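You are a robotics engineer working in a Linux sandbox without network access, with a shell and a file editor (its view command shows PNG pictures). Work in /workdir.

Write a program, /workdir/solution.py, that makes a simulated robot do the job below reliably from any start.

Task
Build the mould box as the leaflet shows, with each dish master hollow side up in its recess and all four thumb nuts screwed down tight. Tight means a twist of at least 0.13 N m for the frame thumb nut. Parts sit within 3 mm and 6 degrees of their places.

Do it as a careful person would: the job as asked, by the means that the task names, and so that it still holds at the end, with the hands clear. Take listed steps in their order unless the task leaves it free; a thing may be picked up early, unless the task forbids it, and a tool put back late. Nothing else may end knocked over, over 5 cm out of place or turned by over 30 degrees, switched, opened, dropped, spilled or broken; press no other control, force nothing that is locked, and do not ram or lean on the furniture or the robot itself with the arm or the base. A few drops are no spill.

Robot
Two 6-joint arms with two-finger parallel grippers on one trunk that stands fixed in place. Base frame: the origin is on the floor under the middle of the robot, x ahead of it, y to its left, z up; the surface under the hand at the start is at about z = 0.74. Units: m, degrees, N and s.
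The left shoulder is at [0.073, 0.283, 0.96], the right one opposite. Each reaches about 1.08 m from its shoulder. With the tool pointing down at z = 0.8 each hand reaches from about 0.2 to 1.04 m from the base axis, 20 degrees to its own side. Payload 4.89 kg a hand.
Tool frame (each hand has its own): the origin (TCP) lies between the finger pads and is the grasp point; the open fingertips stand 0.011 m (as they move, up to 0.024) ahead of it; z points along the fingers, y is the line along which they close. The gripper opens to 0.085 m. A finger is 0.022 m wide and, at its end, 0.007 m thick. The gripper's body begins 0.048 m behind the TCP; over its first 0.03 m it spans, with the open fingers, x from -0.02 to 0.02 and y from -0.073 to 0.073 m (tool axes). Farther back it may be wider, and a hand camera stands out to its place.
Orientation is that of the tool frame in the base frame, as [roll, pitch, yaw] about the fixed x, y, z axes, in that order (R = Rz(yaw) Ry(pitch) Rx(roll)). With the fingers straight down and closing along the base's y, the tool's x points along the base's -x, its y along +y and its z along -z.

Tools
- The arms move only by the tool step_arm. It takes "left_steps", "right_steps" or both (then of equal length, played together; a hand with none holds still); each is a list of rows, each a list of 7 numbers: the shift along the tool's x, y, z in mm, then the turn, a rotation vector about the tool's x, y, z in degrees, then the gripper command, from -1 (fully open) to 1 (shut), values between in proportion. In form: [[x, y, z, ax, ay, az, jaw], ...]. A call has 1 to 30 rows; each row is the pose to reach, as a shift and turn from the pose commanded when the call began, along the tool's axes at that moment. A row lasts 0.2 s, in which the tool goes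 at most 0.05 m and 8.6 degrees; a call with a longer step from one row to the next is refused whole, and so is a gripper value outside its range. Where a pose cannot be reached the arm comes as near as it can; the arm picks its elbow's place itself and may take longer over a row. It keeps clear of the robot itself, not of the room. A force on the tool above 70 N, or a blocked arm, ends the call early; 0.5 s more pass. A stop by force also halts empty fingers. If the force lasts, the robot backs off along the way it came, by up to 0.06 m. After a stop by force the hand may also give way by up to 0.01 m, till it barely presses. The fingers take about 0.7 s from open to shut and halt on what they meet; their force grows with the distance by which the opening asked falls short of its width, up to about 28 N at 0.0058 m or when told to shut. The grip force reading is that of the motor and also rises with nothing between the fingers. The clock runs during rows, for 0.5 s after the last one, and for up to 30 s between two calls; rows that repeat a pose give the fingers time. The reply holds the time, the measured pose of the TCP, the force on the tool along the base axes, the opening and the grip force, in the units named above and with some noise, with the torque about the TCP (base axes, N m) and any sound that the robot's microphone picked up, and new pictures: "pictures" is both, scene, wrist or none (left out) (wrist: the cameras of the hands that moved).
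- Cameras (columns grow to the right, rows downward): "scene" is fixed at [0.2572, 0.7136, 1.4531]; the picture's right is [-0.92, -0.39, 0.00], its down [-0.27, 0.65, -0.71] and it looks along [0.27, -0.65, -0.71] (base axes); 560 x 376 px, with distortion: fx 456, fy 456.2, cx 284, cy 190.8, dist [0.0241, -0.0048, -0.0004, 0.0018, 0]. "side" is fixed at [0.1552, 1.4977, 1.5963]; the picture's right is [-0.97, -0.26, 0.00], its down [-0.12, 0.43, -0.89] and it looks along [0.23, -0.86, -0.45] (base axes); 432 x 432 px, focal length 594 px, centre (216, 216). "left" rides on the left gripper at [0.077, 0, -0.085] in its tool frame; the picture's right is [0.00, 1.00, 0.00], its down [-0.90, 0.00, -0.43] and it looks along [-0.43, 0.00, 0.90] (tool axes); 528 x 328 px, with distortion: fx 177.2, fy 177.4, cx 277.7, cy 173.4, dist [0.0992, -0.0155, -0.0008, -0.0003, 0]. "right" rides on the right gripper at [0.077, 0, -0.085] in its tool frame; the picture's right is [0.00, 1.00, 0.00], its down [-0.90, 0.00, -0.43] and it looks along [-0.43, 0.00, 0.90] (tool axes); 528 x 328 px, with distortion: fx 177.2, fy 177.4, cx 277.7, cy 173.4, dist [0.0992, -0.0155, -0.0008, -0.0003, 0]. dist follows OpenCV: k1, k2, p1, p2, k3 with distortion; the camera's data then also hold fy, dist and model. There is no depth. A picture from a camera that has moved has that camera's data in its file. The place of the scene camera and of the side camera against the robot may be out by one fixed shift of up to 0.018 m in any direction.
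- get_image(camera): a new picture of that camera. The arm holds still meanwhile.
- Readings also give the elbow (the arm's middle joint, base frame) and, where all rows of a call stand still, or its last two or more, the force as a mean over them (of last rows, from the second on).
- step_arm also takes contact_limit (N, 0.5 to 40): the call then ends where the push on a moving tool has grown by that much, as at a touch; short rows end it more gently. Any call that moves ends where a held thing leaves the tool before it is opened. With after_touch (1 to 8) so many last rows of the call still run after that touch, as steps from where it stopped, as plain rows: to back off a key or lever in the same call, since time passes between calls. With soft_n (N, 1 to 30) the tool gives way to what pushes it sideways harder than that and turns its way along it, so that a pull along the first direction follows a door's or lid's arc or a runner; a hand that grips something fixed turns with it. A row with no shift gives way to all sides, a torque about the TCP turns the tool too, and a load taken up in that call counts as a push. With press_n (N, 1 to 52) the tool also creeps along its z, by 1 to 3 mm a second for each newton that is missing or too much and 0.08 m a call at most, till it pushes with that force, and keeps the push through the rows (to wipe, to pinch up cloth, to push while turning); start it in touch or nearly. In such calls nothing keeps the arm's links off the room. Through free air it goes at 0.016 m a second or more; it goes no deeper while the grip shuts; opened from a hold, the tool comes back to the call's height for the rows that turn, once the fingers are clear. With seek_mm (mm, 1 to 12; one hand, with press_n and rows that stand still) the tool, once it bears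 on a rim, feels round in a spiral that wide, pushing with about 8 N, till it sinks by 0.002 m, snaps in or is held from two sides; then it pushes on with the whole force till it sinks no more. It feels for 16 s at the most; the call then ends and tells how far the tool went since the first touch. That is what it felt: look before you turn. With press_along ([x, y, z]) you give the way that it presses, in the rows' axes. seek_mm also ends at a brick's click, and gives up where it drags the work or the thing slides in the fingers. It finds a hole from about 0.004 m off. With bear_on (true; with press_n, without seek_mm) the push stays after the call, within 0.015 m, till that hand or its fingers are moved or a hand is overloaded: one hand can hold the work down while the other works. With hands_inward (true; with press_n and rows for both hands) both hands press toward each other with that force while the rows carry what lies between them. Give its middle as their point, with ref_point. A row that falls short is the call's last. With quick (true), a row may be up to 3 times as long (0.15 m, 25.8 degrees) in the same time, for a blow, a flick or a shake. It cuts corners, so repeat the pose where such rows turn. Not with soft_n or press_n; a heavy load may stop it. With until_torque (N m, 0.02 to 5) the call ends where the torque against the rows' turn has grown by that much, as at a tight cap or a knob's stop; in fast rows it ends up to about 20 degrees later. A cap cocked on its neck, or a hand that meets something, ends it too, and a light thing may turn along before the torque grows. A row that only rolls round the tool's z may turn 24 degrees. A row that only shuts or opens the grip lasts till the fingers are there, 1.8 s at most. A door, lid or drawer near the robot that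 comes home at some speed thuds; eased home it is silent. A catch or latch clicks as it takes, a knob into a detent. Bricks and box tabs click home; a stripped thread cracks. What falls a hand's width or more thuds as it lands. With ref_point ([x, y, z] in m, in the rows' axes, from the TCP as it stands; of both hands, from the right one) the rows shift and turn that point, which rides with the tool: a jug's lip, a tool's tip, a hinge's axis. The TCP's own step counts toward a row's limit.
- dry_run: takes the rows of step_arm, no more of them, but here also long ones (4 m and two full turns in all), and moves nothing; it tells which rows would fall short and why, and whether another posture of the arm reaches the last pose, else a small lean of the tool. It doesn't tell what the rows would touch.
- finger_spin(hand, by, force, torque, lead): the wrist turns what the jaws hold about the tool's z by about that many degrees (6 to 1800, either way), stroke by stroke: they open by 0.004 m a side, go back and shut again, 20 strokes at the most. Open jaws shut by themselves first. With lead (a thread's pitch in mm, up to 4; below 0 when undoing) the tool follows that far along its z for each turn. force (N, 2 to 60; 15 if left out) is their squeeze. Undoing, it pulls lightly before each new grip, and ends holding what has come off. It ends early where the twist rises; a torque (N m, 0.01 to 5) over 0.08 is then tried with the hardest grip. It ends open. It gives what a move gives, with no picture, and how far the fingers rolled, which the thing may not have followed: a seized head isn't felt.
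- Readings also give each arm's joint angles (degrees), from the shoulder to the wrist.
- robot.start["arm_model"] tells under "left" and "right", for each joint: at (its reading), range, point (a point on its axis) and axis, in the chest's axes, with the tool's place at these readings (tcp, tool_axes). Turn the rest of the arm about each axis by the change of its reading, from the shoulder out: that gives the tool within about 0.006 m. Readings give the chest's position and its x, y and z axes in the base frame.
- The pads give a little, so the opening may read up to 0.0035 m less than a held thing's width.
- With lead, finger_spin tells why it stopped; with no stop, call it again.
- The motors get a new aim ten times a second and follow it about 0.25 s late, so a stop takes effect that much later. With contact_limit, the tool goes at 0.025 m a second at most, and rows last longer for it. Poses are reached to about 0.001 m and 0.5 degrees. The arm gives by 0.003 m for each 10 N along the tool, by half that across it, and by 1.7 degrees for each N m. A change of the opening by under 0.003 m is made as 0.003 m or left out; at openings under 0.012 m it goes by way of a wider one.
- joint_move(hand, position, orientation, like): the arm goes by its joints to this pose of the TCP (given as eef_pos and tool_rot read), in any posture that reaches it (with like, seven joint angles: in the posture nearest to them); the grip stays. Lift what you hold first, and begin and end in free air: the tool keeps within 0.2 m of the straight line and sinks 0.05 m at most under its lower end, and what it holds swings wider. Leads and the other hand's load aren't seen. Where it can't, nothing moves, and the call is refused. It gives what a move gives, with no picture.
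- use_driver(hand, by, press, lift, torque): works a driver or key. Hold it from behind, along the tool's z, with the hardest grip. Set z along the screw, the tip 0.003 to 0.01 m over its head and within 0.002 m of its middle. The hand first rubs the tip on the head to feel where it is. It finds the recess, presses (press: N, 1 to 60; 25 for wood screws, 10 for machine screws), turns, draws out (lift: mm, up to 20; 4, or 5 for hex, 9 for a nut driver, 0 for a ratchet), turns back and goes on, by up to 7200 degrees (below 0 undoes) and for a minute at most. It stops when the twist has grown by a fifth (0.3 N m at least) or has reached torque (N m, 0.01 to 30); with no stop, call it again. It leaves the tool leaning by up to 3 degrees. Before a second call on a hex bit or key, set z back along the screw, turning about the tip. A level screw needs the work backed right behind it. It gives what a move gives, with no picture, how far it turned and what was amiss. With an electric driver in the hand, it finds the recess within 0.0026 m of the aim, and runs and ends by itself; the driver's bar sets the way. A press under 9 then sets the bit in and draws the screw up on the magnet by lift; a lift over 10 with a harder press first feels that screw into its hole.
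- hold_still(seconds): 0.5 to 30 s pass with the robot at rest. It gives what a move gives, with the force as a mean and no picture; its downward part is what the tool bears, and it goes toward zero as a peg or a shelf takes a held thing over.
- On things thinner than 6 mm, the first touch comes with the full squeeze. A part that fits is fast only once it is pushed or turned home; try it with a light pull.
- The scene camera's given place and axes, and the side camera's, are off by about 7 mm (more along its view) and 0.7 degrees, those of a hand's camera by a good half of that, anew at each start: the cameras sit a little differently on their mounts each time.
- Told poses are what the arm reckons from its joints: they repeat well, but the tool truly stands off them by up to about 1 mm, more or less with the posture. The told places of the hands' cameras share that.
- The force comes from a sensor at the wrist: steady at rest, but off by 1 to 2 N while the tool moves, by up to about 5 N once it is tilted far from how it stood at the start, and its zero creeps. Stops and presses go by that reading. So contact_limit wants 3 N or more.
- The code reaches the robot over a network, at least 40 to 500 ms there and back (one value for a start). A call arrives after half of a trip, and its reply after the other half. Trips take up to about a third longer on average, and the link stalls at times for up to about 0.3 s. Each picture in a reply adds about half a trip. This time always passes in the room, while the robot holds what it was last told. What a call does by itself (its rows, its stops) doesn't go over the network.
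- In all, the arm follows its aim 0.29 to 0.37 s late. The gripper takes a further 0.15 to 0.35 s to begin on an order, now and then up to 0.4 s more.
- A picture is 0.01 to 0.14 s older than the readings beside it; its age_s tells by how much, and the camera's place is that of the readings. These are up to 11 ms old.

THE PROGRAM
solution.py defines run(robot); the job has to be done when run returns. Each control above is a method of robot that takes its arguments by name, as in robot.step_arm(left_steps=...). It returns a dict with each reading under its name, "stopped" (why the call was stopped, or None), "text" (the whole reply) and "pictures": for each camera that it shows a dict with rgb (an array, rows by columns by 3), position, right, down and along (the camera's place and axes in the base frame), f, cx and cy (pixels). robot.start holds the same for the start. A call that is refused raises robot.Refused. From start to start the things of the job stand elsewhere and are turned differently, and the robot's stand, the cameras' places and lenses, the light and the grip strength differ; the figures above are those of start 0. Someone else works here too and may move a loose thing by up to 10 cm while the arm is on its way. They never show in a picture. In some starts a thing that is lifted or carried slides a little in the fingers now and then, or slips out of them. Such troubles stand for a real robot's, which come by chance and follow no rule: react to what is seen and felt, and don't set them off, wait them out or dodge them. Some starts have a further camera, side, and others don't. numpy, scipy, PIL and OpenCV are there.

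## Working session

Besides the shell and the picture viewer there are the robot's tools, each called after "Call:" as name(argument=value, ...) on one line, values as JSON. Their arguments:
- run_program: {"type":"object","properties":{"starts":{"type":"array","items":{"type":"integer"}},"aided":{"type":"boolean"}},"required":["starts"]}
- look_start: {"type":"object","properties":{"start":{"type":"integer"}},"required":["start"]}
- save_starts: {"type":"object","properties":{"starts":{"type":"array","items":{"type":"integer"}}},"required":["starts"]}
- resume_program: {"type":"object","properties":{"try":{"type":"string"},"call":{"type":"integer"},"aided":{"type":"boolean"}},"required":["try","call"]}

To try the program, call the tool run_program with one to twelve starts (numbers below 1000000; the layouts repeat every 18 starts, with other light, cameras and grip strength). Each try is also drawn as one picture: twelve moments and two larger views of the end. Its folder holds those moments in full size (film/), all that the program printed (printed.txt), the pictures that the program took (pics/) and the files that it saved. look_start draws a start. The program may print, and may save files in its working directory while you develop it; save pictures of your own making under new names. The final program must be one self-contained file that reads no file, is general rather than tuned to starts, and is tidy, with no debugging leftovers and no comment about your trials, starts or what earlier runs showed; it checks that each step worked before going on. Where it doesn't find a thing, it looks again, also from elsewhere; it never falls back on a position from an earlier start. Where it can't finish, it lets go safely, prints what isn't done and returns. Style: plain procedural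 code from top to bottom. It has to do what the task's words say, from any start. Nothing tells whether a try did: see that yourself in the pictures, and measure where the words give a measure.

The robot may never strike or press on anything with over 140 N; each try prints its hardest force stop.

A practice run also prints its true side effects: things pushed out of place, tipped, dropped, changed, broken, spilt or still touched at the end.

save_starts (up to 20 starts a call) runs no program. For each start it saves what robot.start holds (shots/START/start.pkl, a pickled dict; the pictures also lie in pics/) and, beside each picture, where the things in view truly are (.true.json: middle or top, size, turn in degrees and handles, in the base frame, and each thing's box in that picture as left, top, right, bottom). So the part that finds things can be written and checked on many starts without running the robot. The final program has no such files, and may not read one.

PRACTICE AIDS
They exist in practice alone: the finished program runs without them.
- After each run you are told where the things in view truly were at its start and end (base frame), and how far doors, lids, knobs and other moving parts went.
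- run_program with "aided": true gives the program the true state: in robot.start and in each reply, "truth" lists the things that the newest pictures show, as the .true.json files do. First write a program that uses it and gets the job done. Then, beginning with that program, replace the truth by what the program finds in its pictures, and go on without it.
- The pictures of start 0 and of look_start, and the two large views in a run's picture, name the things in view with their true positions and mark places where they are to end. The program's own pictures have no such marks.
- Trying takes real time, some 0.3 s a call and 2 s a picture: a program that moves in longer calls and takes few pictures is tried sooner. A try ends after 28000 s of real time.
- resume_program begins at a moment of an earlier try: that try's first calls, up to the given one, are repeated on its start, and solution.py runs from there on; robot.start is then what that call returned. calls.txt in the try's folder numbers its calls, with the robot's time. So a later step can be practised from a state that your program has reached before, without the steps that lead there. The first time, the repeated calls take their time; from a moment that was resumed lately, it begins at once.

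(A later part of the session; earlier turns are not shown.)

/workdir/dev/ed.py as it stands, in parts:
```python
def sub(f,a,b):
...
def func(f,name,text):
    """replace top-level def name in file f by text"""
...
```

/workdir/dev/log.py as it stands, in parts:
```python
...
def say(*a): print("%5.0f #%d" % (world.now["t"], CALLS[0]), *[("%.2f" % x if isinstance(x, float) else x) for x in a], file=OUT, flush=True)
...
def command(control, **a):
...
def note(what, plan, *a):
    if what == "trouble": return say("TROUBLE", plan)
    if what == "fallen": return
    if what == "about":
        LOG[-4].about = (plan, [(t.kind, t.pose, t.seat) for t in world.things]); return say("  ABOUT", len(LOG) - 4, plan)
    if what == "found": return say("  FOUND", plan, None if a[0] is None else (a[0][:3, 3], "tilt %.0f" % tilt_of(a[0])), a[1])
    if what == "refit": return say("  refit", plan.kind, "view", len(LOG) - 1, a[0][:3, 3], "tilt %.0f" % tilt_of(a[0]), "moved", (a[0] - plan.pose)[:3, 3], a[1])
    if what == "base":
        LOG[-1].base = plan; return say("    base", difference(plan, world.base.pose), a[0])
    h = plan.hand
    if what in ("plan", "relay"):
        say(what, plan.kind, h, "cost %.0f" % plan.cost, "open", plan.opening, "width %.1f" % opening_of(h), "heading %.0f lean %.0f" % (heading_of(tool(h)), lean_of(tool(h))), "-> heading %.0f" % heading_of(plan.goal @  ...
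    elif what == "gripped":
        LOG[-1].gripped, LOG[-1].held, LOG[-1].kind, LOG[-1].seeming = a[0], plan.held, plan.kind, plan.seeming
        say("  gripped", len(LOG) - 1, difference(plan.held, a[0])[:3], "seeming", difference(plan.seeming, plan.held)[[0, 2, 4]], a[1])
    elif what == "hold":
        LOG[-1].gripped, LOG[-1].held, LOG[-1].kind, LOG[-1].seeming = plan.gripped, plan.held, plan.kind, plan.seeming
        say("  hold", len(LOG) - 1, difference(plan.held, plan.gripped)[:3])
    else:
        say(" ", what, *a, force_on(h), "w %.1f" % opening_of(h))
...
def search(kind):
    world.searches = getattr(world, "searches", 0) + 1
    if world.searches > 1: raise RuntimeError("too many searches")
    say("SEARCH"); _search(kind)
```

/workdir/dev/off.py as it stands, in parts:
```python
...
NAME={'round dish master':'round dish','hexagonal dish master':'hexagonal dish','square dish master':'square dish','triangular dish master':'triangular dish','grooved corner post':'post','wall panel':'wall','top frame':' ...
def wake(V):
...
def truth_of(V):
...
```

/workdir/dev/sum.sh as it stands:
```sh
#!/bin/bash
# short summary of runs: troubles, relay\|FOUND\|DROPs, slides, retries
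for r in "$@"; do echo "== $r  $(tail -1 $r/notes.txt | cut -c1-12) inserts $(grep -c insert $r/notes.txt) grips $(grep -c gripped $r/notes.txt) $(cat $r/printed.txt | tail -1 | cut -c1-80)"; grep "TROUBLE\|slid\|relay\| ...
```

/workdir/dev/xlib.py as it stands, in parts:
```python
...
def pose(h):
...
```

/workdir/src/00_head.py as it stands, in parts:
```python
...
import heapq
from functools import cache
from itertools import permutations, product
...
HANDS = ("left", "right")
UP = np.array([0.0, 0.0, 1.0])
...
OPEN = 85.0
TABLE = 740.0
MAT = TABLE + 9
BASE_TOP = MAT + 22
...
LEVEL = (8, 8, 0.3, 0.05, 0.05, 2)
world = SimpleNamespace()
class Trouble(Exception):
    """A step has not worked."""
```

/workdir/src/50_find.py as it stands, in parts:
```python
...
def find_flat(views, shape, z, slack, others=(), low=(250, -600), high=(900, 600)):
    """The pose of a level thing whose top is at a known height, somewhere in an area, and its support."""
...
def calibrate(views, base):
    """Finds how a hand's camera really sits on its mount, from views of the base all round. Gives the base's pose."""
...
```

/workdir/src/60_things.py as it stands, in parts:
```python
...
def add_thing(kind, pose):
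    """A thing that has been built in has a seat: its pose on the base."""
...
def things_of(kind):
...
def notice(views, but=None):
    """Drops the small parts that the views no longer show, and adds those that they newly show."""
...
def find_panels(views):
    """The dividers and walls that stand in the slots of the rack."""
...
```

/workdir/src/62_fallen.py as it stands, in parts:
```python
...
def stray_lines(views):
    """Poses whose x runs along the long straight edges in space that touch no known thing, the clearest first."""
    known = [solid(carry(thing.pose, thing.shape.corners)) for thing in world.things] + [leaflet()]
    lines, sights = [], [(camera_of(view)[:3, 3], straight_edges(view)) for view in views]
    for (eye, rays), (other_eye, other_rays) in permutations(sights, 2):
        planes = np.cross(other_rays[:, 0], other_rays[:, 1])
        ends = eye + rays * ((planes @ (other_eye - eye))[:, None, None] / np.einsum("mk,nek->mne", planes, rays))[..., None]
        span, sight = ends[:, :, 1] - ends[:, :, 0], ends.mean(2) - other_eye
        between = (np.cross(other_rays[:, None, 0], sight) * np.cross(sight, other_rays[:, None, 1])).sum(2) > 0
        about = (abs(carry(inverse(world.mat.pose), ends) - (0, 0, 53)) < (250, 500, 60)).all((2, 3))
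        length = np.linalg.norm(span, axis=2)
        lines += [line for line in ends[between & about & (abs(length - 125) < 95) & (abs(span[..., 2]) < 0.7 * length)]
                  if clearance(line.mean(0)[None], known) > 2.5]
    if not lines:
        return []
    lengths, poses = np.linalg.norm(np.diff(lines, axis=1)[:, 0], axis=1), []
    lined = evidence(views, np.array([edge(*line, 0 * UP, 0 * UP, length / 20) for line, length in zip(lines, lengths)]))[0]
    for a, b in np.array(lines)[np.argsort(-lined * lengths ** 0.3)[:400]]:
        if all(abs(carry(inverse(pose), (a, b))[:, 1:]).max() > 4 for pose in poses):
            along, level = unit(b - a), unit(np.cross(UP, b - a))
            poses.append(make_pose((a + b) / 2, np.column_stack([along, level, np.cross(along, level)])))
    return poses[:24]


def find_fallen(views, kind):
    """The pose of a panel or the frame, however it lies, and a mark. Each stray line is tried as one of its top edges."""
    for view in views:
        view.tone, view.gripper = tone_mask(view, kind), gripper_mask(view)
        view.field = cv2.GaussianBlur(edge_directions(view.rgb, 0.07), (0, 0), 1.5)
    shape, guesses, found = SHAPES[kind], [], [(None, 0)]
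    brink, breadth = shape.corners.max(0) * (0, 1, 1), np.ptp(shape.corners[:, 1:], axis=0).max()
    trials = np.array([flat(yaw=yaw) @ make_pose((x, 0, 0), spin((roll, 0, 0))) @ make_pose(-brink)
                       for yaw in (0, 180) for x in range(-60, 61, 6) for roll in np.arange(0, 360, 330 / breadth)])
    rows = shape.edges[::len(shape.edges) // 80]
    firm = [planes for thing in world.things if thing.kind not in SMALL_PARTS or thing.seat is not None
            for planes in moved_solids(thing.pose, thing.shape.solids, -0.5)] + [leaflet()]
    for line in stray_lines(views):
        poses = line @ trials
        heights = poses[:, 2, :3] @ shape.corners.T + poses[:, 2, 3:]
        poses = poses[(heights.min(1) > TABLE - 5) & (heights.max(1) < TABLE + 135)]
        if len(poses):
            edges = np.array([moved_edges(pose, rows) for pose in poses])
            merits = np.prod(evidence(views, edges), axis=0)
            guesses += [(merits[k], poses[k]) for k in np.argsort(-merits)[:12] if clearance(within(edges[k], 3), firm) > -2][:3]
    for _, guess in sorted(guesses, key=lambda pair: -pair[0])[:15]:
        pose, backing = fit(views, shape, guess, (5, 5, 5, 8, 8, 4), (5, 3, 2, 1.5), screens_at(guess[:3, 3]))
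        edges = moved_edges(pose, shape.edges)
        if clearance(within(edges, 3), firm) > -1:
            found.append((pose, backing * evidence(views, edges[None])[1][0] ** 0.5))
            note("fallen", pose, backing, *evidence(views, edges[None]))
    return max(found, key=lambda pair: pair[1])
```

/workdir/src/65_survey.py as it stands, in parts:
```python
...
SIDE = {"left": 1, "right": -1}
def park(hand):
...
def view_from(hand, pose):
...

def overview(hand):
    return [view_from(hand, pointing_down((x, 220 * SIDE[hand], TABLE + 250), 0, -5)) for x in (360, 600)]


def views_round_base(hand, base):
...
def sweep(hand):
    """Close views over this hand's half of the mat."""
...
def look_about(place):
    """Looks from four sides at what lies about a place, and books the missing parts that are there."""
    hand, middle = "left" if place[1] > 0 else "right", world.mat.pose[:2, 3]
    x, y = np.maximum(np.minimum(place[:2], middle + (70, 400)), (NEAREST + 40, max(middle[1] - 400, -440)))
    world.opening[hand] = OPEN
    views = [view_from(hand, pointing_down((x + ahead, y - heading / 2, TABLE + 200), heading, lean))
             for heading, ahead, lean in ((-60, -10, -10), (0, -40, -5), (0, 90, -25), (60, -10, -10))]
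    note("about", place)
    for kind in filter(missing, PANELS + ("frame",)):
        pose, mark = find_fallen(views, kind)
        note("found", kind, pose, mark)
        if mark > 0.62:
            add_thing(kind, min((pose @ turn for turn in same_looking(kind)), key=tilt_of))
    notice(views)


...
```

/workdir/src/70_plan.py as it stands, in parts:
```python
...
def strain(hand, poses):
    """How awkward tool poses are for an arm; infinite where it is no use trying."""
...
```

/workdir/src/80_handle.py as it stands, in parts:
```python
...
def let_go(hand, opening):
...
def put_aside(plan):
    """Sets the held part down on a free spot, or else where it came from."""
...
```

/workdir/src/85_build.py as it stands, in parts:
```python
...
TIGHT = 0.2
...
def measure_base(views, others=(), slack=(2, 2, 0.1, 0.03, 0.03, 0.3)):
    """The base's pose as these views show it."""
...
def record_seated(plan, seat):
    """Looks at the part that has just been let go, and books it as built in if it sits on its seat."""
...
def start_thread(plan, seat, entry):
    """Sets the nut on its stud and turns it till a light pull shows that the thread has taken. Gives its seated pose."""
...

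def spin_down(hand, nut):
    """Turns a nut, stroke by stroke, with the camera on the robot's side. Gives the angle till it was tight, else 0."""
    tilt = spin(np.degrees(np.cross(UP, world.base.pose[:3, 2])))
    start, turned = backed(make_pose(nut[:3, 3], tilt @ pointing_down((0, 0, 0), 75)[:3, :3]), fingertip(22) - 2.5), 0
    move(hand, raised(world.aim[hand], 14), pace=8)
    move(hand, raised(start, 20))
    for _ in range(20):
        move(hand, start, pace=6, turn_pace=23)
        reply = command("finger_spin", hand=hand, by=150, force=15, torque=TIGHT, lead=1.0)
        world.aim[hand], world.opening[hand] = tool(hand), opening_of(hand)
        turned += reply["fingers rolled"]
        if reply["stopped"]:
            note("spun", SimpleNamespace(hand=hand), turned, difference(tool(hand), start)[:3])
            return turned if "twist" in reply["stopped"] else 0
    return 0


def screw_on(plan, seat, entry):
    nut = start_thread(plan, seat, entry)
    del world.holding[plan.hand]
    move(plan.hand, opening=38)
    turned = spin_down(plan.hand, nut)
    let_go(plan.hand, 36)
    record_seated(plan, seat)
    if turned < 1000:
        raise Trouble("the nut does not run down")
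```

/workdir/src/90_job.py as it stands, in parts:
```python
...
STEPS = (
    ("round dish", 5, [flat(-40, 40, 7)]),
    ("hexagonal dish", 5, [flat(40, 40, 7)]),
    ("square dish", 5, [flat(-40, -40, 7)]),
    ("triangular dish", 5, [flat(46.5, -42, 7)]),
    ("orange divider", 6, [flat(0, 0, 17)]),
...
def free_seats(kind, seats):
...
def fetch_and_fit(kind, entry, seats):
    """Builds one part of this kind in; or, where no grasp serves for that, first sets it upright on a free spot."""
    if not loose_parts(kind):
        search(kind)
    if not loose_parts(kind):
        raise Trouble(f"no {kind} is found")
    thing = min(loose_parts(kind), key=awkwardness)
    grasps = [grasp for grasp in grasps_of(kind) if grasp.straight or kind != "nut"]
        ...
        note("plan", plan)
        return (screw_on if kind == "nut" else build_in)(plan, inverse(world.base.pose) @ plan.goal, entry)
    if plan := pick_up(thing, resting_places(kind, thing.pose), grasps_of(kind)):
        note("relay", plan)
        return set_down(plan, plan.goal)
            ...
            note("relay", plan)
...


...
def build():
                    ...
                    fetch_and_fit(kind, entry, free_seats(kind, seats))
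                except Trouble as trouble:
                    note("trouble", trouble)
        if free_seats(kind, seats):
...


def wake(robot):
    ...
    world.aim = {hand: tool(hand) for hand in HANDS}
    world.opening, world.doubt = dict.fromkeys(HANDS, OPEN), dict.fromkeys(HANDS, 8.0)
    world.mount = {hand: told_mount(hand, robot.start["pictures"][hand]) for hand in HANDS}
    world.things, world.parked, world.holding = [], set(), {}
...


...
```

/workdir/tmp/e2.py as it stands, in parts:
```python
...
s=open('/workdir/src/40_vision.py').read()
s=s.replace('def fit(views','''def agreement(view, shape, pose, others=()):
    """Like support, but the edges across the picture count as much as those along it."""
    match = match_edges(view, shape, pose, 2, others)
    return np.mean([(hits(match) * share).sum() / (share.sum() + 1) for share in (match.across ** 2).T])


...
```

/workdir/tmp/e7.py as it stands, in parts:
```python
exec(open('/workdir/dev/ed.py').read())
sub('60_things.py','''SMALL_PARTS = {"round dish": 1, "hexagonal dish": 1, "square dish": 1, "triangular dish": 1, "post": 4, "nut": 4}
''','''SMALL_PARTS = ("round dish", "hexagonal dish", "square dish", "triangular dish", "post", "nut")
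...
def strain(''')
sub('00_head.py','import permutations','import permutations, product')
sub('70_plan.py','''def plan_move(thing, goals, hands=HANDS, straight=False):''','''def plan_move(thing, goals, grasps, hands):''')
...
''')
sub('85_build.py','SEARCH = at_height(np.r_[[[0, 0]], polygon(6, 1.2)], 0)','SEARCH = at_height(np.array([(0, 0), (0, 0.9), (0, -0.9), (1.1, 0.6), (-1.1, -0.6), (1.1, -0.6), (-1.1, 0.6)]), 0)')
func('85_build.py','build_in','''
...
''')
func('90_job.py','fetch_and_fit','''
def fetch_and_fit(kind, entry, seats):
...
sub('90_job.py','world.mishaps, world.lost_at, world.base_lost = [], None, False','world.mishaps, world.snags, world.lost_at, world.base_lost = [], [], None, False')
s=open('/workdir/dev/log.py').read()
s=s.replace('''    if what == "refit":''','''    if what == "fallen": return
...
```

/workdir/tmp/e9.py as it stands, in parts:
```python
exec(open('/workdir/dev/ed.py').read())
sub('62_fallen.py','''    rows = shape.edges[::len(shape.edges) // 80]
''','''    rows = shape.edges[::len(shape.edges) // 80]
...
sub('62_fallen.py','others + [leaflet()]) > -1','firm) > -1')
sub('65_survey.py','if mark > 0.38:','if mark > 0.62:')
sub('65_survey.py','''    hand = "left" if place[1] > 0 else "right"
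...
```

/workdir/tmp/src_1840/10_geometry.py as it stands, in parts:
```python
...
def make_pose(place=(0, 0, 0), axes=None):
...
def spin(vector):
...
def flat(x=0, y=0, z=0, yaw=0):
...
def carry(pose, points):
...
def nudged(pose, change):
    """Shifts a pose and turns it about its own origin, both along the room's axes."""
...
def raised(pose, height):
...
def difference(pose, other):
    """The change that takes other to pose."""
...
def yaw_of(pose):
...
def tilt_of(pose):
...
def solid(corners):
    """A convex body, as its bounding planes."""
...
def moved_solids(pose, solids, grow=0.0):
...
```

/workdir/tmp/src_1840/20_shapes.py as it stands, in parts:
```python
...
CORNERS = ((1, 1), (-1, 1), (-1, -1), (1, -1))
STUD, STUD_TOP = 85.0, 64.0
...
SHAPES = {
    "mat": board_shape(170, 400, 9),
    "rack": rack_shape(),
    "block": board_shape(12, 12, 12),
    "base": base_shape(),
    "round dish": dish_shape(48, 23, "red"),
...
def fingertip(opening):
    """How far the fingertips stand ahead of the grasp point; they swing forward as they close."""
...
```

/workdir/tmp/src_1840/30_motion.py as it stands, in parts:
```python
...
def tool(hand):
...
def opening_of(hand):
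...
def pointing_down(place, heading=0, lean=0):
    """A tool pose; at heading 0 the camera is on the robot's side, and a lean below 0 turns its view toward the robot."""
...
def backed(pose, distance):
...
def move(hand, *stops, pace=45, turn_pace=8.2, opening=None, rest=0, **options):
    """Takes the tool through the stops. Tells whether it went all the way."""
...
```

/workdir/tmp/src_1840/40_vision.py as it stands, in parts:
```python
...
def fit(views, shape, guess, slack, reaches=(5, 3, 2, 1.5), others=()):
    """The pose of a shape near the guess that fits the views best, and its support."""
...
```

```bash
cd /workdir && cat > dev/fallen.py <<'E'
exec(open('/workdir/dev/off.py').read())
def load(run,i):
    L,M,TH=pickle.load(open('/workdir/runs/'+run+'/log.pkl','rb'))
    world.mount=M; world.doubt={h:2.0 for h in HANDS}; world.things=[]; world.holding={}
    for k,p,st in L[i].about[1]:
        t=add_thing(k,p); t.seat=st
        if k in('base','mat','rack'): setattr(world,k,t)
    return wake(L[i:i+4])
def test(run,i,kind):
    global note
    V=load(run,i); N=[]
    note=lambda w,p,a,l,b: N.append((round(float(a*b[0]**.5),2),round(float(a),2),round(float(l[0]),2),p[:3,3]))
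    t0=time.time(); pose,b=find_fallen(V,kind); dt=time.time()-t0
    T=[1000*np.array(t['centre']) for t in truth_of(V) if NAME.get(t['name'])==kind]
    if pose is None: return print(run,i,kind,None)
    e=min((pose[:3,3]-c for c in T),key=np.linalg.norm) if T else None
    N.sort(key=lambda n:-n[0])
    print(run,i,kind,pose[:3,3],e,'tilt %.0f'%tilt_of(pose),'%.0fs'%dt,N[0][:3],[n[:3] for n in N if np.linalg.norm(n[3]-pose[:3,3])>8][:1],flush=True)
E
cat > tmp/t10.py <<'E'
exec(open('/workdir/dev/fallen.py').read())
_l=leaflet
for d in (0,60,120):
    leaflet=lambda: moved_solids(make_pose(world.mat.pose[:3,0]*d),[_l()])[0]
    print(d); test('023_start14',91,'wall')
print(world.mat.pose[:3,3],yaw_of(world.mat.pose))
E
python3 tmp/t10.py; python3 - <<'E'
import json,glob
import numpy as np
for d in sorted(glob.glob('/workdir/shots/*'),key=lambda s:int(s.split('/')[-1]))[:18]:
    T={}
    for f in glob.glob(d+'/**/*.true.json',recursive=True):
        j=json.load(open(f)); j=j if isinstance(j,list) else j.get('things',j)
        for t in j: T[t['name']]=t
    print(d.split('/')[-1],[(n,np.round(t.get('centre',t.get('top',0)),3).tolist(),t.get('size'),t.get('yaw',t.get('turn'))) for n,t in T.items() if 'leaf' in n or 'stand' in n])
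E
```

```text
0
023_start14 91 wall [520.2  59.4 821.4] [-21.8  -4.6  25.4] tilt 82 8s (0.39, 0.44, 0.24) []
60
023_start14 91 wall [769.3  34.2 764.9] [ 1.3 -0.8  0.9] tilt 89 8s (0.75, 0.84, 0.36) [(0.45, 0.5, 0.26)]
120
023_start14 91 wall [769.3  34.2 764.9] [ 1.3 -0.8  0.9] tilt 89 7s (0.75, 0.84, 0.36) [(0.45, 0.5, 0.26)]
[574.1  63.6 748.3] -0.26344949466275697
0 []
1 []
2 []
3 []
4 []
5 []
6 []
7 []
8 []
9 []
10 []
11 []
12 []
13 []
14 []
15 []
16 []
17 []
```

```bash
cd /workdir && cat > tmp/t10.py <<'E'
exec(open('/workdir/dev/fallen.py').read())
_l=leaflet
leaflet=lambda: moved_solids(make_pose(world.mat.pose[:3,0]*70),[_l()])[0]
for i in (0,21,63,77): test('023_start14',i,'wall')
for i in (62,66,70,74,78,82): test('022_start14',i,'wall')
for i in (55,59): test('022_start15',i,'wall')
for i in (0,21,63,91): test('023_start14',i,'frame')
E
python3 tmp/t10.py
```

```text
023_start14 0 wall [ 568.2 -228.4  804.1] [21.2 -7.4 29.1] tilt 91 7s (0.5, 0.61, 0.35) [(0.49, 0.61, 0.39)]
023_start14 21 wall [544.9  93.8 769.4] [ -2.1 314.8  -5.6] tilt 91 7s (0.55, 0.61, 0.26) [(0.54, 0.59, 0.2)]
023_start14 63 wall [ 566.2 -178.9  789.8] [ 0.2 -0.9  0.8] tilt 0 7s (0.81, 0.91, 0.41) []
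023_start14 77 wall [ 600.2 -221.9  775. ] [ 1.2 -0.9  0. ] tilt 2 8s (0.75, 0.88, 0.36) [(0.56, 0.69, 0.36)]
022_start14 62 wall [ 618.8 -208.4  806.2] [19.8 12.6 31.2] tilt 86 8s (0.54, 0.7, 0.36) [(0.51, 0.64, 0.35)]
022_start14 66 wall [ 567.9 -218.9  806.3] [20.9  2.1 31.3] tilt 90 8s (0.49, 0.61, 0.39) [(0.47, 0.58, 0.34)]
022_start14 70 wall [ 674.1 -221.   804.1] [23.1  1.  29.1] tilt 76 9s (0.38, 0.61, 0.38) []
022_start14 74 wall [771.7 275.3 756.9] [ 68.7 497.3 -18.1] tilt 95 8s (0.47, 0.54, 0.25) [(0.42, 0.5, 0.21)]
022_start14 78 wall [ 619.4 -219.2  805.2] [20.4  1.8 30.2] tilt 95 8s (0.5, 0.61, 0.29) []
022_start14 82 wall [378.7 394.6 740.5] [-168.3  615.6  -34.5] tilt 82 6s (0.57, 0.65, 0.2) [(0.56, 0.61, 0.19)]
022_start15 55 wall [ 667.1 -315.7  805.7] [20.1 -5.7 30.7] tilt 86 7s (0.63, 0.76, 0.37) [(0.61, 0.77, 0.36)]
022_start15 59 wall [ 668.4 -309.7  801.8] [21.4  0.3 26.8] tilt 85 7s (0.59, 0.71, 0.42) []
023_start14 0 frame [598.8  35.5 810.5] [ -37.2 -298.5   45.5] tilt 169 6s (0.24, 0.49, 0.19) [(0.17, 0.41, 0.15)]
023_start14 21 frame [616.3 281.7 799.3] [-19.7 -52.3  34.3] tilt 8 6s (0.29, 0.42, 0.16) []
023_start14 63 frame [ 545.8 -408.8  794. ] [ -90.2 -742.8   29. ] tilt 161 6s (0.18, 0.38, 0.14) [(0.18, 0.43, 0.16)]
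023_start14 91 frame [613.2 307.8 792.5] [-22.8 -26.2  27.5] tilt 3 7s (0.3, 0.47, 0.16) [(0.26, 0.39, 0.13)]
```

```bash
cd /workdir && cat dev/ed.py; cat > tmp/t11.py <<'E'
exec(open('/workdir/dev/off.py').read())
import glob
for run in sorted(glob.glob('/workdir/runs/0{19,20}_start*'))+sorted(glob.glob('/workdir/runs/019_start*'))+sorted(glob.glob('/workdir/runs/020_start*'))+['/workdir/runs/022_start14','/workdir/runs/022_start15']:
    L,M,TH=pickle.load(open(run+'/log.pkl','rb'))
    world.mount=M; world.doubt={h:2.0 for h in HANDS}; world.things=[]
    V=wake(L[:24])
    mat,bm=find_flat(V,SHAPES['mat'],MAT,LEVEL)
    fr,bf=find_flat(V[:4],SHAPES['frame'],MAT+20,LEVEL)
    fr2,bf2=find_flat(V,SHAPES['frame'],MAT+20,LEVEL)
    g=mat@flat(0,-285,15)
    rk,br=fit(V,SHAPES['rack'],g,LEVEL)
    print(run[-11:],'mat %.2f'%bm,'frame %.2f %.2f'%(bf,bf2),difference(fr,fr2)[[0,1,5]],'rack %.2f'%br,difference(rk,g)[[0,1,5]],flush=True)
E
python3 tmp/t11.py
```

```text
def sub(f,a,b):
    f='/workdir/src/'+f; s=open(f).read(); assert s.count(a)==1,(f,s.count(a),a); open(f,'w').write(s.replace(a,b))
def func(f,name,text):
    """replace top-level def name in file f by text"""
    import re
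    f='/workdir/src/'+f; s=open(f).read(); m=re.search(r'^(@cache\n)?def %s\(.*?(?=^\S|\Z)'%name,s.replace('\n\n\n','\n\n\n'),re.S|re.M)
    a=m.start(); body=s.index('\n',s.index('def '+name,a))+1; n=re.search(r'^\S',s[body:],re.M); b=body+n.start() if n else len(s)
    open(f,'w').write(s[:a]+(text.strip('\n')+('\n\n\n' if n else '\n') if text else '')+s[b:])
019_start11 mat 0.67 frame 0.79 0.71 [-0.6 -0.1 -0. ] rack 0.56 [ 1.  -1.9  0. ]
/019_start3 mat 0.67 frame 0.80 0.73 [ 0.   0.2 -0.1] rack 0.59 [ 0.4 -1.5  0. ]
/019_start6 mat 0.63 frame 0.77 0.75 [-0.5 -0.2  0.1] rack 0.60 [-0.5 -1.4 -0.2]
/019_start8 mat 0.63 frame 0.73 0.68 [-3.7 -0.5  0. ] rack 0.56 [ 0.1 -1.4 -0.1]
/020_start1 mat 0.56 frame 0.67 0.63 [ 0.4  0.5 -0. ] rack 0.58 [ 1.6 -2.7  0.2]
/020_start2 mat 0.68 frame 0.82 0.76 [-0.7 -0.6  0.1] rack 0.61 [ 0.8 -2.2  0. ]
/020_start5 mat 0.66 frame 0.79 0.74 [-0.6 -0.3 -0.1] rack 0.57 [ 0.4 -1.4 -0.1]
/020_start7 mat 0.66 frame 0.74 0.69 [-0.6 -0.2 -0.1] rack 0.58 [ 0.5 -1.8 -0. ]
022_start14 mat 0.63 frame 0.69 0.66 [-0.5  0.1 -0.1] rack 0.55 [-0.8 -0.3 -0.2]
022_start15 mat 0.75 frame 0.79 0.75 [ 0.1 -0.4 -0. ] rack 0.62 [ 0.4 -1.9 -0.2]
```

```bash
cd /workdir
python3 - <<'E'
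exec(open('dev/ed.py').read())
func('60_things.py','leaflet','''
def leaflet(beyond=0):
    """The solid that holds the leaflet on its stand behind the mat, or the part of it beyond some depth."""
    side = [(x + back, z) for x, z in ((215, -9), (275, 250)) for back in (beyond, 300)]
    return solid(carry(world.mat.pose, [(x, y, z) for x, z in side for y in (-330, 480)]))
''')
sub('62_fallen.py','for thing in world.things] + [leaflet()]','for thing in world.things] + [leaflet(70)]')
sub('62_fallen.py','thing.shape.solids, -0.5)] + [leaflet()]','thing.shape.solids, -0.5)] + [leaflet(70)]')
sub('65_survey.py','mark > 0.62','mark > 0.66')
func('65_survey.py','overview','')
func('65_survey.py','survey','''
def find_board(views, kind, z, slack=LEVEL):
    pose, backing = find_flat(views, SHAPES[kind], z, slack)
    if backing < 0.25:
        raise Trouble(f"the {kind} is not found")
    return pose


def survey(stations):
    """Looks over the table from these stations, calibrates both cameras on the base, and books all that is there."""
    world.things, world.mount, world.doubt = [], dict(world.told_mount), dict.fromkeys(HANDS, 8.0)
    views = [view_from(hand, pointing_down((x, y * SIDE[hand], TABLE + 250), 0, -5)) for hand in HANDS[::-1] for x, y in stations]
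    base, found = find_board(views, "base", BASE_TOP, (10, 10, 3, 1, 1, 3)), []
    world.mat = add_thing("mat", find_board(views, "mat", MAT))
    for hand in HANDS:
        round_base = views_round_base(hand, base)
        found.append(calibrate(round_base, base))
        views += round_base + sweep(hand)
    note("survey", difference(*found))
    if np.linalg.norm(difference(*found)) > 5:
        raise Trouble("the two cameras disagree about the base")
    world.base = add_thing("base", nudged(found[0], difference(found[1], found[0]) / 2))
    world.mat.pose = find_board(views, "mat", MAT)
    world.rack = add_thing("rack", fit(views, SHAPES["rack"], world.mat.pose @ flat(0, -286, 15), LEVEL)[0])
    frame = add_thing("frame", find_board(views[:4], "frame", MAT + 20))
    for x, y in CORNERS:
        add_thing("block", frame.pose @ flat(STUD * x, STUD * y, -4))
    find_panels(views)
    notice(views)


def take_stock():
    """Surveys the table, and where that fails does so again from elsewhere."""
    for stations in (((360, 220), (600, 220)), ((420, 120), (660, 320)), ((380, 340), (620, 60))):
        try:
            return survey(stations)
        except MISHAPS as trouble:
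            print(f"Looking again: {trouble}.")
    raise Trouble("the kit is not found")
''')
sub('00_head.py','''    """A step has not worked."""
''','''    """A step has not worked."""


MISHAPS = (Trouble, ValueError, cv2.error)
''')
sub('90_job.py','''                except Trouble as trouble:
                    note("trouble", trouble)''','''                except MISHAPS as trouble:
                    note("trouble", trouble)
                    print(f"Trying again: {trouble}.")''')
sub('90_job.py','''    world.opening, world.doubt = dict.fromkeys(HANDS, OPEN), dict.fromkeys(HANDS, 8.0)
    world.mount = {''','''    world.opening = dict.fromkeys(HANDS, OPEN)
    world.told_mount = {''')
func('90_job.py','run','''
def leave():
    """Sets down whatever is still held, and takes both hands away."""
    for plan in list(world.holding.values()):
        with suppress(*MISHAPS):
            put_aside(plan)
    for hand in HANDS:
        with suppress(*MISHAPS):
            park(hand)


def run(robot):
    wake(robot)
    try:
        take_stock()
        build()
        tighten_all()
        print("The mould box is built.")
    except MISHAPS as trouble:
        undone = [kind for kind, _, seats in STEPS if free_seats(kind, seats)] + ["tightening the nuts"]
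        print(f"Stopped: {trouble}. Not done: {', '.join(undone)}.")
    leave()
''')
sub('00_head.py','from functools','from contextlib import suppress\nfrom functools')
func('85_build.py','spin_down','''
def over_nut(nut):
    """The tool pose in which a stroke on the nut begins; the camera then stays on the robot's side."""
    tilt = spin(np.degrees(np.cross(UP, world.base.pose[:3, 2])))
    return backed(make_pose(nut[:3, 3], tilt @ pointing_down((0, 0, 0), 75)[:3, :3]), fingertip(22) - 2.5)


def spin_down(hand, nut):
    """Turns a nut, stroke by stroke. Gives the angle till it was tight, or None if it never was."""
    start, turned = over_nut(nut), 0
    move(hand, raised(start, 20))
    for _ in range(20):
        move(hand, start, pace=6, turn_pace=23)
        reply = command("finger_spin", hand=hand, by=150, force=15, torque=TIGHT, lead=1.0)
        world.aim[hand], world.opening[hand] = tool(hand), opening_of(hand)
        turned += reply["fingers rolled"]
        if reply["stopped"]:
            note("spun", SimpleNamespace(hand=hand), turned, difference(tool(hand), start)[:3], reply["text"][:0])
            return turned if "twist" in reply["stopped"] else None
    return None
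''')
func('85_build.py','screw_on','''
def screw_on(plan, seat, entry):
    hand, nut = plan.hand, start_thread(plan, seat, entry)
    del world.holding[hand]
    move(hand, opening=38)
    move(hand, raised(world.aim[hand], 14), pace=8)
    turned = spin_down(hand, nut)
    let_go(hand, 36)
    record_seated(plan, seat)
    if (turned or 0) < 1000:
        raise Trouble("the nut does not run down")


def tighten_all():
    """Goes over the nuts once more, as the frame may have settled meanwhile."""
    for nut in things_of("nut"):
        hand = min(HANDS, key=lambda hand: strain(hand, over_nut(nut.pose)))
        world.opening[hand] = 38
        base = measure_base([view_from(hand, raised(over_nut(nut.pose), 30))])
        turned = spin_down(hand, base @ nut.seat)
        let_go(hand, 36)
        if turned is None:
            raise Trouble("a nut does not get tight")
''')
s=open('dev/log.py').read()
s=s.replace('''    if what == "trouble": return say("TROUBLE", plan)''','''    if what == "trouble": return say("TROUBLE", plan, "" if isinstance(plan, Trouble) else traceback.format_exc())
    if what == "survey": return say("survey", plan)''')
s=s.replace("if world.searches > 1:","if world.searches > 2:")
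open('dev/log.py','w').write(s)
E
cat dev/mkstate.py; dev/build.sh dev/log.py
```

```text
# usage: mkstate.py RUN [call]  -> tmp/state.py : survey() is replaced by restoring that moment
import sys,pickle,base64,os
import numpy as np
if len(sys.argv)>2:
    M,TH,parked,aim,op=pickle.load(open(sys.argv[1]+'/states.pkl','rb'))[int(sys.argv[2])]
else:
    L,M,TH=pickle.load(open(sys.argv[1]+'/log.pkl','rb')); parked=set()
s=base64.b64encode(pickle.dumps(({h:m.tolist() for h,m in M.items()},[(k,p.tolist(),None if s is None else s.tolist()) for k,p,s in TH],parked))).decode()
open('/workdir/tmp/state.py','w').write(f'''
def wake(robot):
    world.robot, world.now = robot, dict(robot.start)
    world.aim={{h:tool(h) for h in HANDS}}; world.opening={{h:min(OPEN,opening_of(h)) for h in HANDS}}; world.doubt=dict.fromkeys(HANDS,2.0)
    world.things, world.parked, world.holding, world.mishaps, world.lost_at = [], set(), {{}}, [], None
    world.base_lost=False; world.snags=[]; CALLS[0]={sys.argv[2] if len(sys.argv)>2 else 0}
def survey():
    import base64
    M,TH,world.parked=pickle.loads(base64.b64decode("{s}"))
    world.mount={{h:np.array(m) for h,m in M.items()}}
    for k,p,s in TH:
        t=add_thing(k,np.array(p)); t.seat=None if s is None else np.array(s)
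        if k in("base","mat","rack"): setattr(world,k,t)
    if not things_of("block"):
        for x,y in CORNERS: add_thing("block", world.mat.pose @ flat(60+STUD*x,270+STUD*y,12))
''')
```

Call:
run_program(starts=[9,10,12,13], aided=true)

```text
start 9: the program ran to its end; ended at 2328 s after 965 calls; force stops 0; side effects: none; picture: runs/024_start9/film.png
truly, at the start (base frame, m): mould box base middle [0.666, -0.084, 0.792], turned -90.0 degrees; round dish master middle [0.525, 0.216, 0.761], turned 67.0 degrees; hexagonal dish master middle [0.433, 0.252, 0.758], turned -87.0 degrees; square dish master middle [0.459, 0.311, 0.761], turned 99.0 degrees; triangular dish master middle [0.517, 0.086, 0.761], turned 56.0 degrees; orange divider middle [0.484, -0.369, 0.773], turned -90.0 degrees; teal divider middle [0.536, -0.369, 0.773], turned -90.0 degrees; grooved corner post middle [0.468, -0.05, 0.776], turned 20.0 degrees; grooved corner post middle [0.556, -0.249, 0.776], turned -179.0 degrees; grooved corner post middle [0.738, -0.226, 0.776], turned 116.0 degrees; grooved corner post middle [0.481, -0.172, 0.776], turned -113.0 degrees; wall panel middle [0.588, -0.369, 0.775], turned -90.0 degrees; wall panel middle [0.64, -0.369, 0.775], turned -90.0 degrees; wall panel middle [0.692, -0.369, 0.775], turned -90.0 degrees; wall panel middle [0.744, -0.369, 0.775], turned -90.0 degrees; top frame middle [0.674, 0.186, 0.765], turned -90.0 degrees
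truly, at the end (base frame, m): mould box base middle [0.666, -0.083, 0.792], turned -90.0 degrees; round dish master middle [0.706, -0.043, 0.778], turned 74.0 degrees; hexagonal dish master middle [0.706, -0.123, 0.778], turned -30.0 degrees; square dish master middle [0.626, -0.044, 0.778], turned 90.0 degrees; triangular dish master middle [0.618, -0.133, 0.778], turned 30.0 degrees; orange divider middle [0.666, -0.083, 0.788], turned -90.0 degrees; teal divider middle [0.666, -0.084, 0.788], turned -1.0 degrees; grooved corner post middle [0.751, -0.168, 0.794], turned 0.0 degrees; grooved corner post middle [0.581, -0.169, 0.794], turned 180.0 degrees; grooved corner post middle [0.751, 0.001, 0.794], turned 89.0 degrees; grooved corner post middle [0.581, 0.002, 0.794], turned -90.0 degrees; wall panel middle [0.666, 0.002, 0.796], turned 0.0 degrees; wall panel middle [0.666, -0.168, 0.796], turned 0.0 degrees; wall panel middle [0.751, -0.084, 0.796], turned -90.0 degrees; wall panel middle [0.582, -0.082, 0.796], turned 90.0 degrees; top frame middle [0.666, -0.084, 0.825], turned -90.0 degrees
Trying again: the wall does not go in.
The mould box is built.

start 10: the program crashed; ended at 356 s after 223 calls; force stops 0; side effects: none; picture: runs/024_start10/film.png
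truly, at the start (base frame, m): mould box base middle [0.517, -0.011, 0.792], turned -91.0 degrees; round dish master middle [0.281, 0.049, 0.757], turned 79.0 degrees; hexagonal dish master middle [0.278, -0.051, 0.757], turned 37.0 degrees; square dish master middle [0.375, 0.389, 0.761], turned -88.0 degrees; triangular dish master middle [0.384, 0.154, 0.761], turned 54.0 degrees; orange divider middle [0.328, -0.291, 0.773], turned -91.0 degrees; teal divider middle [0.38, -0.292, 0.773], turned -91.0 degrees; grooved corner post middle [0.379, 0.218, 0.776], turned -83.0 degrees; grooved corner post middle [0.309, 0.156, 0.776], turned 54.0 degrees; grooved corner post middle [0.458, -0.168, 0.776], turned -139.0 degrees; grooved corner post middle [0.376, -0.077, 0.776], turned 52.0 degrees; wall panel middle [0.432, -0.294, 0.775], turned -91.0 degrees; wall panel middle [0.484, -0.295, 0.775], turned -91.0 degrees; wall panel middle [0.536, -0.296, 0.775], turned -91.0 degrees; wall panel middle [0.588, -0.297, 0.775], turned -91.0 degrees; top frame middle [0.532, 0.259, 0.765], turned -91.0 degrees
truly, at the end (base frame, m): mould box base middle [0.517, -0.011, 0.792], turned -91.0 degrees; round dish master middle [0.558, 0.028, 0.778], turned 105.0 degrees; hexagonal dish master middle [0.278, -0.051, 0.757], turned 37.0 degrees; square dish master middle [0.375, 0.389, 0.761], turned -88.0 degrees; triangular dish master middle [0.384, 0.154, 0.761], turned 54.0 degrees; orange divider middle [0.328, -0.291, 0.773], turned -91.0 degrees; teal divider middle [0.38, -0.292, 0.773], turned -91.0 degrees; grooved corner post middle [0.379, 0.218, 0.776], turned -83.0 degrees; grooved corner post middle [0.309, 0.156, 0.776], turned 54.0 degrees; grooved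 corner post middle [0.458, -0.168, 0.776], turned -139.0 degrees; grooved corner post middle [0.376, -0.077, 0.776], turned 52.0 degrees; wall panel middle [0.432, -0.294, 0.775], turned -91.0 degrees; wall panel middle [0.484, -0.295, 0.775], turned -91.0 degrees; wall panel middle [0.536, -0.296, 0.775], turned -91.0 degrees; wall panel middle [0.588, -0.297, 0.775], turned -91.0 degrees; top frame middle [0.532, 0.259, 0.765], turned -91.0 degrees
Trying again: the round dish has slipped out of the fingers.
Trying again: no round dish is found.
Trying again: no round dish is found.
Traceback (most recent call last):
  File "solution.py", line 1775, in run
    try: _run(robot)
         ~~~~^^^^^^^
  File "solution.py", line 1715, in run
    build()
    ~~~~~^^
  File "solution.py", line 1684, in build
    fetch_and_fit(kind, entry, free_seats(kind, seats))
    ~~~~~~~~~~~~~^^^^^^^^^^^^^^^^^^^^^^^^^^^^^^^^^^^^^^
  File "solution.py", line 1748, in fetch_and_fit
    snapshot(); say("STEP", kind); return _fetch(kind, *a)
                                          ~~~~~~^^^^^^^^^^
  File "solution.py", line 1647, in fetch_and_fit
    search(kind)
    ~~~~~~^^^^^^
  File "solution.py", line 1780, in search
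    if world.searches > 2: raise RuntimeError("too many searches")
                           ^^^^^^^^^^^^^^^^^^^^^^^^^^^^^^^^^^^^^^^
RuntimeError: too many searches

start 12: the program ran to its end; ended at 1708 s after 820 calls; force stops 0; side effects: none; picture: runs/024_start12/film.png
truly, at the start (base frame, m): mould box base middle [0.537, 0.017, 0.792], turned -92.0 degrees; round dish master middle [0.382, 0.304, 0.761], turned -92.0 degrees; hexagonal dish master middle [0.383, 0.068, 0.761], turned 150.0 degrees; square dish master middle [0.324, 0.165, 0.761], turned -9.0 degrees; triangular dish master middle [0.351, 0.232, 0.761], turned 12.0 degrees; orange divider middle [0.343, -0.26, 0.773], turned -92.0 degrees; teal divider middle [0.395, -0.262, 0.773], turned -92.0 degrees; grooved corner post middle [0.401, -0.122, 0.776], turned -108.0 degrees; grooved corner post middle [0.545, -0.153, 0.776], turned -9.0 degrees; grooved corner post middle [0.406, 0.18, 0.776], turned 74.0 degrees; grooved corner post middle [0.638, -0.289, 0.776], turned -41.0 degrees; wall panel middle [0.447, -0.264, 0.775], turned -92.0 degrees; wall panel middle [0.499, -0.266, 0.775], turned -92.0 degrees; wall panel middle [0.551, -0.269, 0.775], turned -92.0 degrees; wall panel middle [0.603, -0.271, 0.775], turned -92.0 degrees; top frame middle [0.556, 0.287, 0.765], turned -92.0 degrees
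truly, at the end (base frame, m): mould box base middle [0.536, 0.018, 0.792], turned -92.0 degrees; round dish master middle [0.578, 0.056, 0.778], turned -123.0 degrees; hexagonal dish master middle [0.574, -0.024, 0.778], turned 148.0 degrees; square dish master middle [0.497, 0.059, 0.778], turned -2.0 degrees; triangular dish master middle [0.486, -0.03, 0.778], turned 28.0 degrees; orange divider middle [0.536, 0.018, 0.788], turned -92.0 degrees; teal divider middle [0.536, 0.018, 0.788], turned 178.0 degrees; grooved corner post middle [0.454, 0.106, 0.794], turned -92.0 degrees; grooved corner post middle [0.448, -0.064, 0.794], turned -2.0 degrees; grooved corner post middle [0.617, -0.07, 0.794], turned 88.0 degrees; grooved corner post middle [0.624, 0.1, 0.794], turned -3.0 degrees; wall panel middle [0.54, 0.103, 0.796], turned 178.0 degrees; wall panel middle [0.533, -0.067, 0.796], turned 178.0 degrees; wall panel middle [0.45, 0.022, 0.796], turned -92.0 degrees; wall panel middle [0.621, 0.015, 0.796], turned -92.0 degrees; top frame middle [0.536, 0.018, 0.825], turned -92.0 degrees
The mould box is built.

start 13: the program ran to its end; ended at 1782 s after 856 calls; force stops 0; side effects: none; picture: runs/024_start13/film.png
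truly, at the start (base frame, m): mould box base middle [0.571, -0.004, 0.792], turned -90.0 degrees; round dish master middle [0.427, 0.311, 0.761], turned -121.0 degrees; hexagonal dish master middle [0.404, 0.115, 0.761], turned -75.0 degrees; square dish master middle [0.331, 0.126, 0.757], turned 103.0 degrees; triangular dish master middle [0.39, -0.066, 0.761], turned -45.0 degrees; orange divider middle [0.39, -0.29, 0.773], turned -90.0 degrees; teal divider middle [0.442, -0.29, 0.773], turned -90.0 degrees; grooved corner post middle [0.37, -0.124, 0.776], turned -95.0 degrees; grooved corner post middle [0.41, -0.173, 0.776], turned 40.0 degrees; grooved corner post middle [0.586, -0.145, 0.776], turned -159.0 degrees; grooved corner post middle [0.331, -0.173, 0.767], turned -173.0 degrees; wall panel middle [0.494, -0.29, 0.775], turned -90.0 degrees; wall panel middle [0.546, -0.289, 0.775], turned -90.0 degrees; wall panel middle [0.598, -0.289, 0.775], turned -90.0 degrees; wall panel middle [0.65, -0.289, 0.775], turned -90.0 degrees; top frame middle [0.579, 0.266, 0.765], turned -90.0 degrees
truly, at the end (base frame, m): mould box base middle [0.571, -0.004, 0.792], turned -90.0 degrees; round dish master middle [0.611, 0.036, 0.778], turned -116.0 degrees; hexagonal dish master middle [0.612, -0.043, 0.778], turned -90.0 degrees; square dish master middle [0.531, 0.036, 0.778], turned 90.0 degrees; triangular dish master middle [0.529, -0.044, 0.778], turned -90.0 degrees; orange divider middle [0.571, -0.003, 0.788], turned -90.0 degrees; teal divider middle [0.572, -0.004, 0.788], turned 0.0 degrees; grooved corner post middle [0.656, -0.088, 0.794], turned -89.0 degrees; grooved corner post middle [0.486, 0.081, 0.794], turned 0.0 degrees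; grooved corner post middle [0.656, 0.082, 0.794], turned 179.0 degrees; grooved corner post middle [0.487, -0.089, 0.794], turned -180.0 degrees; wall panel middle [0.571, 0.081, 0.796], turned 0.0 degrees; wall panel middle [0.572, -0.089, 0.796], turned 1.0 degrees; wall panel middle [0.656, -0.004, 0.796], turned -90.0 degrees; wall panel middle [0.487, -0.004, 0.796], turned -90.0 degrees; top frame middle [0.571, -0.004, 0.825], turned -90.0 degrees
Trying again: the grip missed the triangular dish.
Trying again: the triangular dish is not where it was.
The mould box is built.
```

```bash
cd /workdir; N=30 dev/sum.sh runs/024_start{9,12,13}; grep spun runs/024_start{9,12,13}/notes.txt | cut -c1-120; head -40 runs/024_start10/notes.txt | cut -c1-170
```

```text
== runs/024_start9   2318 #961   inserts 38 grips 22 The mould box is built.
  207 #96   slid [ 0.9 -0.1  3.7  0.  -0.  -0. ] 0.46 [ 0.   0.2 -0.3] w 43.9
  877 #473 TROUBLE the wall does not go in 
 1366 #686    stop: the twist at the wrist rose to the torque asked for
 1599 #746    stop: the twist at the wrist rose to the torque asked for
 1657 #767 relay nut left cost 67 open 38 width 22.0 heading -4 lean 15 -> heading -15 [484.1 -83.9 754.3]
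 1896 #830    stop: the twist at the wrist rose to the torque asked for
 1959 #860 relay nut right cost 72 open 38 width 21.6 heading -5 lean 15 -> heading 0 [484.1 -83.9 754.3]
 1963 #862   slid [ -2.6  -0.    1.8   0.  -10.7  -0. ] 0.17 [-1.1 -0.7  0.2] w 21.6
 2194 #922    stop: the twist at the wrist rose to the torque asked for
 2233 #935    stop: the twist at the wrist rose to the torque asked for
 2264 #944    stop: the twist at the wrist rose to the torque asked for
 2288 #952    stop: the twist at the wrist rose to the torque asked for
 2318 #961    stop: the twist at the wrist rose to the torque asked for
== runs/024_start12   1700 #816   inserts 24 grips 19 The mould box is built.
  217 #133   slid [-0.5 -0.6  1.  -0.  -2.5 -0. ] 0.13 [0.7 0.3 0. ] w 39.9
  981 #598    stop: the twist at the wrist rose to the torque asked for
 1184 #657    stop: the twist at the wrist rose to the torque asked for
 1235 #686   slid [-0.8  0.  -0.9  0.  -3.2  0. ] 0.42 [ 1.7  0.5 -0.2] w 21.7
 1400 #721    stop: the twist at the wrist rose to the torque asked for
 1604 #780    stop: the twist at the wrist rose to the torque asked for
 1633 #792    stop: the twist at the wrist rose to the torque asked for
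 1656 #800    stop: the twist at the wrist rose to the torque asked for
 1678 #808    stop: the twist at the wrist rose to the torque asked for
 1700 #816    stop: the twist at the wrist rose to the torque asked for
== runs/024_start13   1774 #852   inserts 26 grips 19 The mould box is built.
  261 #161   missed [ 0.1  0.5 -1.1] w 0.0
  266 #164 TROUBLE the grip missed the triangular dish 
  273 #170 TROUBLE the triangular dish is not where it was 
 1056 #634    stop: the twist at the wrist rose to the torque asked for
 1256 #693    stop: the twist at the wrist rose to the torque asked for
 1295 #715   slid [-0.5 -0.  -0.6  0.  -4.1  0. ] 0.24 [-0.7  0.7 -1.4] w 21.5
 1464 #752    stop: the twist at the wrist rose to the torque asked for
 1674 #815    stop: the twist at the wrist rose to the torque asked for
 1702 #827    stop: the twist at the wrist rose to the torque asked for
 1725 #835    stop: the twist at the wrist rose to the torque asked for
 1748 #843    stop: the twist at the wrist rose to the torque asked for
 1774 #852    stop: the twist at the wrist rose to the torque asked for
runs/024_start9/notes.txt: 1366 #686   spun 1879.00 [-1.1  0.1 -0.4]  [ 0.4 -0.4 -0.3] w 33.5
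runs/024_start9/notes.txt: 1599 #746   spun 1879.00 [-0.4 -0.5 -0. ]  [-0.7  0.8  0.6] w 32.4
runs/024_start9/notes.txt: 1896 #830   spun 1901.00 [ 0.1 -0.6 -0. ]  [-1.2  0.6  1.3] w 33.5
runs/024_start9/notes.txt: 2194 #922   spun 1884.00 [ 0.4 -0.4  0.2]  [-1.   0.3  1.2] w 32.4
runs/024_start9/notes.txt: 2233 #935   spun 8.00 [-0.1  0.1 -0.2]  [ 1.  -0.7  0.5] w 33.5
runs/024_start9/notes.txt: 2264 #944   spun 1.00 [ 0.4 -0.1 -0. ]  [-0.4  0.4  1.9] w 32.4
runs/024_start9/notes.txt: 2288 #952   spun 0.00 [ 0.2 -0.5  0.5]  [-0.5  0.8  2.3] w 32.4
runs/024_start9/notes.txt: 2318 #961   spun 0.00 [ 0.1 -0.1  0.2]  [ 1.1  0.3 -0.3] w 33.1
runs/024_start12/notes.txt:  981 #598   spun 1879.00 [ 0.3 -0.4  0.1]  [1.6 0.1 0.3] w 32.7
runs/024_start12/notes.txt: 1184 #657   spun 1901.00 [-0.6  0.2 -0.7]  [ 1.5  0.1 -0.1] w 33.4
runs/024_start12/notes.txt: 1400 #721   spun 1879.00 [-0.5 -0.3 -0.5]  [1.4 0.5 0.3] w 33.4
runs/024_start12/notes.txt: 1604 #780   spun 1879.00 [ 0.4  0.2 -0.8]  [1.5 0.5 0. ] w 33.4
runs/024_start12/notes.txt: 1633 #792   spun 0.00 [-0.1  0.5  0.4]  [1.9 0.5 0.8] w 32.7
runs/024_start12/notes.txt: 1656 #800   spun 0.00 [-0.1 -0.3  0.3]  [1.8 0.2 0.5] w 32.3
runs/024_start12/notes.txt: 1678 #808   spun 0.00 [0.3 0.4 0. ]  [1.4 0.4 0.1] w 32.7
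runs/024_start12/notes.txt: 1700 #816   spun 8.00 [-0.5 -0.  -0.2]  [2.2 0.4 0.1] w 33.4
runs/024_start13/notes.txt: 1056 #634   spun 1903.00 [-0.9  0.3 -0.4]  [-0.7  0.5 -0.8] w 32.5
runs/024_start13/notes.txt: 1256 #693   spun 1880.00 [-1.1  0.3 -0.4]  [-1.   0.5 -0.4] w 32.5
runs/024_start13/notes.txt: 1464 #752   spun 1880.00 [-0.9  0.   0.1]  [ 0.   1.1 -1.2] w 33.3
runs/024_start13/notes.txt: 1674 #815   spun 1880.00 [-0.5 -0.2 -0. ]  [-0.5  0.5 -0.6] w 32.5
runs/024_start13/notes.txt: 1702 #827   spun 0.00 [-0.1  0.2 -0.1]  [-0.7  1.  -0.1] w 32.8
runs/024_start13/notes.txt: 1725 #835   spun 1.00 [-0.3 -0.1  0.1]  [-0.4  0.5 -0.3] w 33.3
runs/024_start13/notes.txt: 1748 #843   spun 1.00 [-0.2 -0.  -0. ]  [-0.9  0.8 -0.8] w 33.3
runs/024_start13/notes.txt: 1774 #852   spun 0.00 [0.3 0.  0.4]  [-1.2 -0.2 -1.5] w 32.5
   76 #51 survey [-0.4  0.1  0.6 -0.1  0.1 -0.3]
   76 #51 STEP round dish
  107 #57   refit round dish view 25 [281.3  49.3 756.5] tilt 15 moved [0.5 0.2 0. ] 0.85
  116 #63   gripped 26 [-0.2 -0.3  0. ] seeming [-0.9  0.9 -1.3] 0.82
  117 #64 plan round dish right cost 21 open 62 width 46.8 heading -3 lean 14 -> heading 14 [558.2  28.6 776.8]
  121 #65    stop: stopped in row 16 (right hand): the held thing left the tool; the commanded pose is now the measured one
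  121 #65     heard thud
  121 #65 TROUBLE the round dish has slipped out of the fingers 
  135 #74   ABOUT 27 [558.5  28.5 843.1]
  135 #74 STEP round dish
  135 #74 SEARCH
  149 #83   ABOUT 31 [ 368.8 -277.1  748. ]
  161 #91   ABOUT 35 [ 548.8 -281.3  748.1]
  173 #99   ABOUT 39 [ 553.  -101.3  748.3]
  184 #107   ABOUT 43 [373.  -97.1 748.2]
  198 #116   ABOUT 47 [378.1 122.8 748.4]
  210 #124   ABOUT 51 [558.1 118.6 748.6]
  221 #132   ABOUT 55 [563.2 338.6 748.8]
  233 #140   ABOUT 59 [383.2 342.8 748.7]
  246 #149   ABOUT 63 [ 454.8 -449.1  747.9]
  246 #149 TROUBLE no round dish is found 
  246 #149 STEP round dish
  246 #149 SEARCH
  258 #157   ABOUT 67 [ 368.8 -277.1  748. ]
  270 #165   ABOUT 71 [ 548.8 -281.3  748.1]
  281 #173   ABOUT 75 [ 553.  -101.3  748.3]
  293 #181   ABOUT 79 [373.  -97.1 748.2]
  307 #190   ABOUT 83 [378.1 122.8 748.4]
  318 #198   ABOUT 87 [558.1 118.6 748.6]
  330 #206   ABOUT 91 [563.2 338.6 748.8]
  342 #214   ABOUT 95 [383.2 342.8 748.7]
  355 #223   ABOUT 99 [ 454.8 -449.1  747.9]
  355 #223 TROUBLE no round dish is found 
  355 #223 STEP round dish
  355 #223 Traceback (most recent call last):
  File "solution.py", line 1775, in run
    try: _run(robot)
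         ~~~~^^^^^^^
  File "solution.py", line 1715, in run
    build()
```

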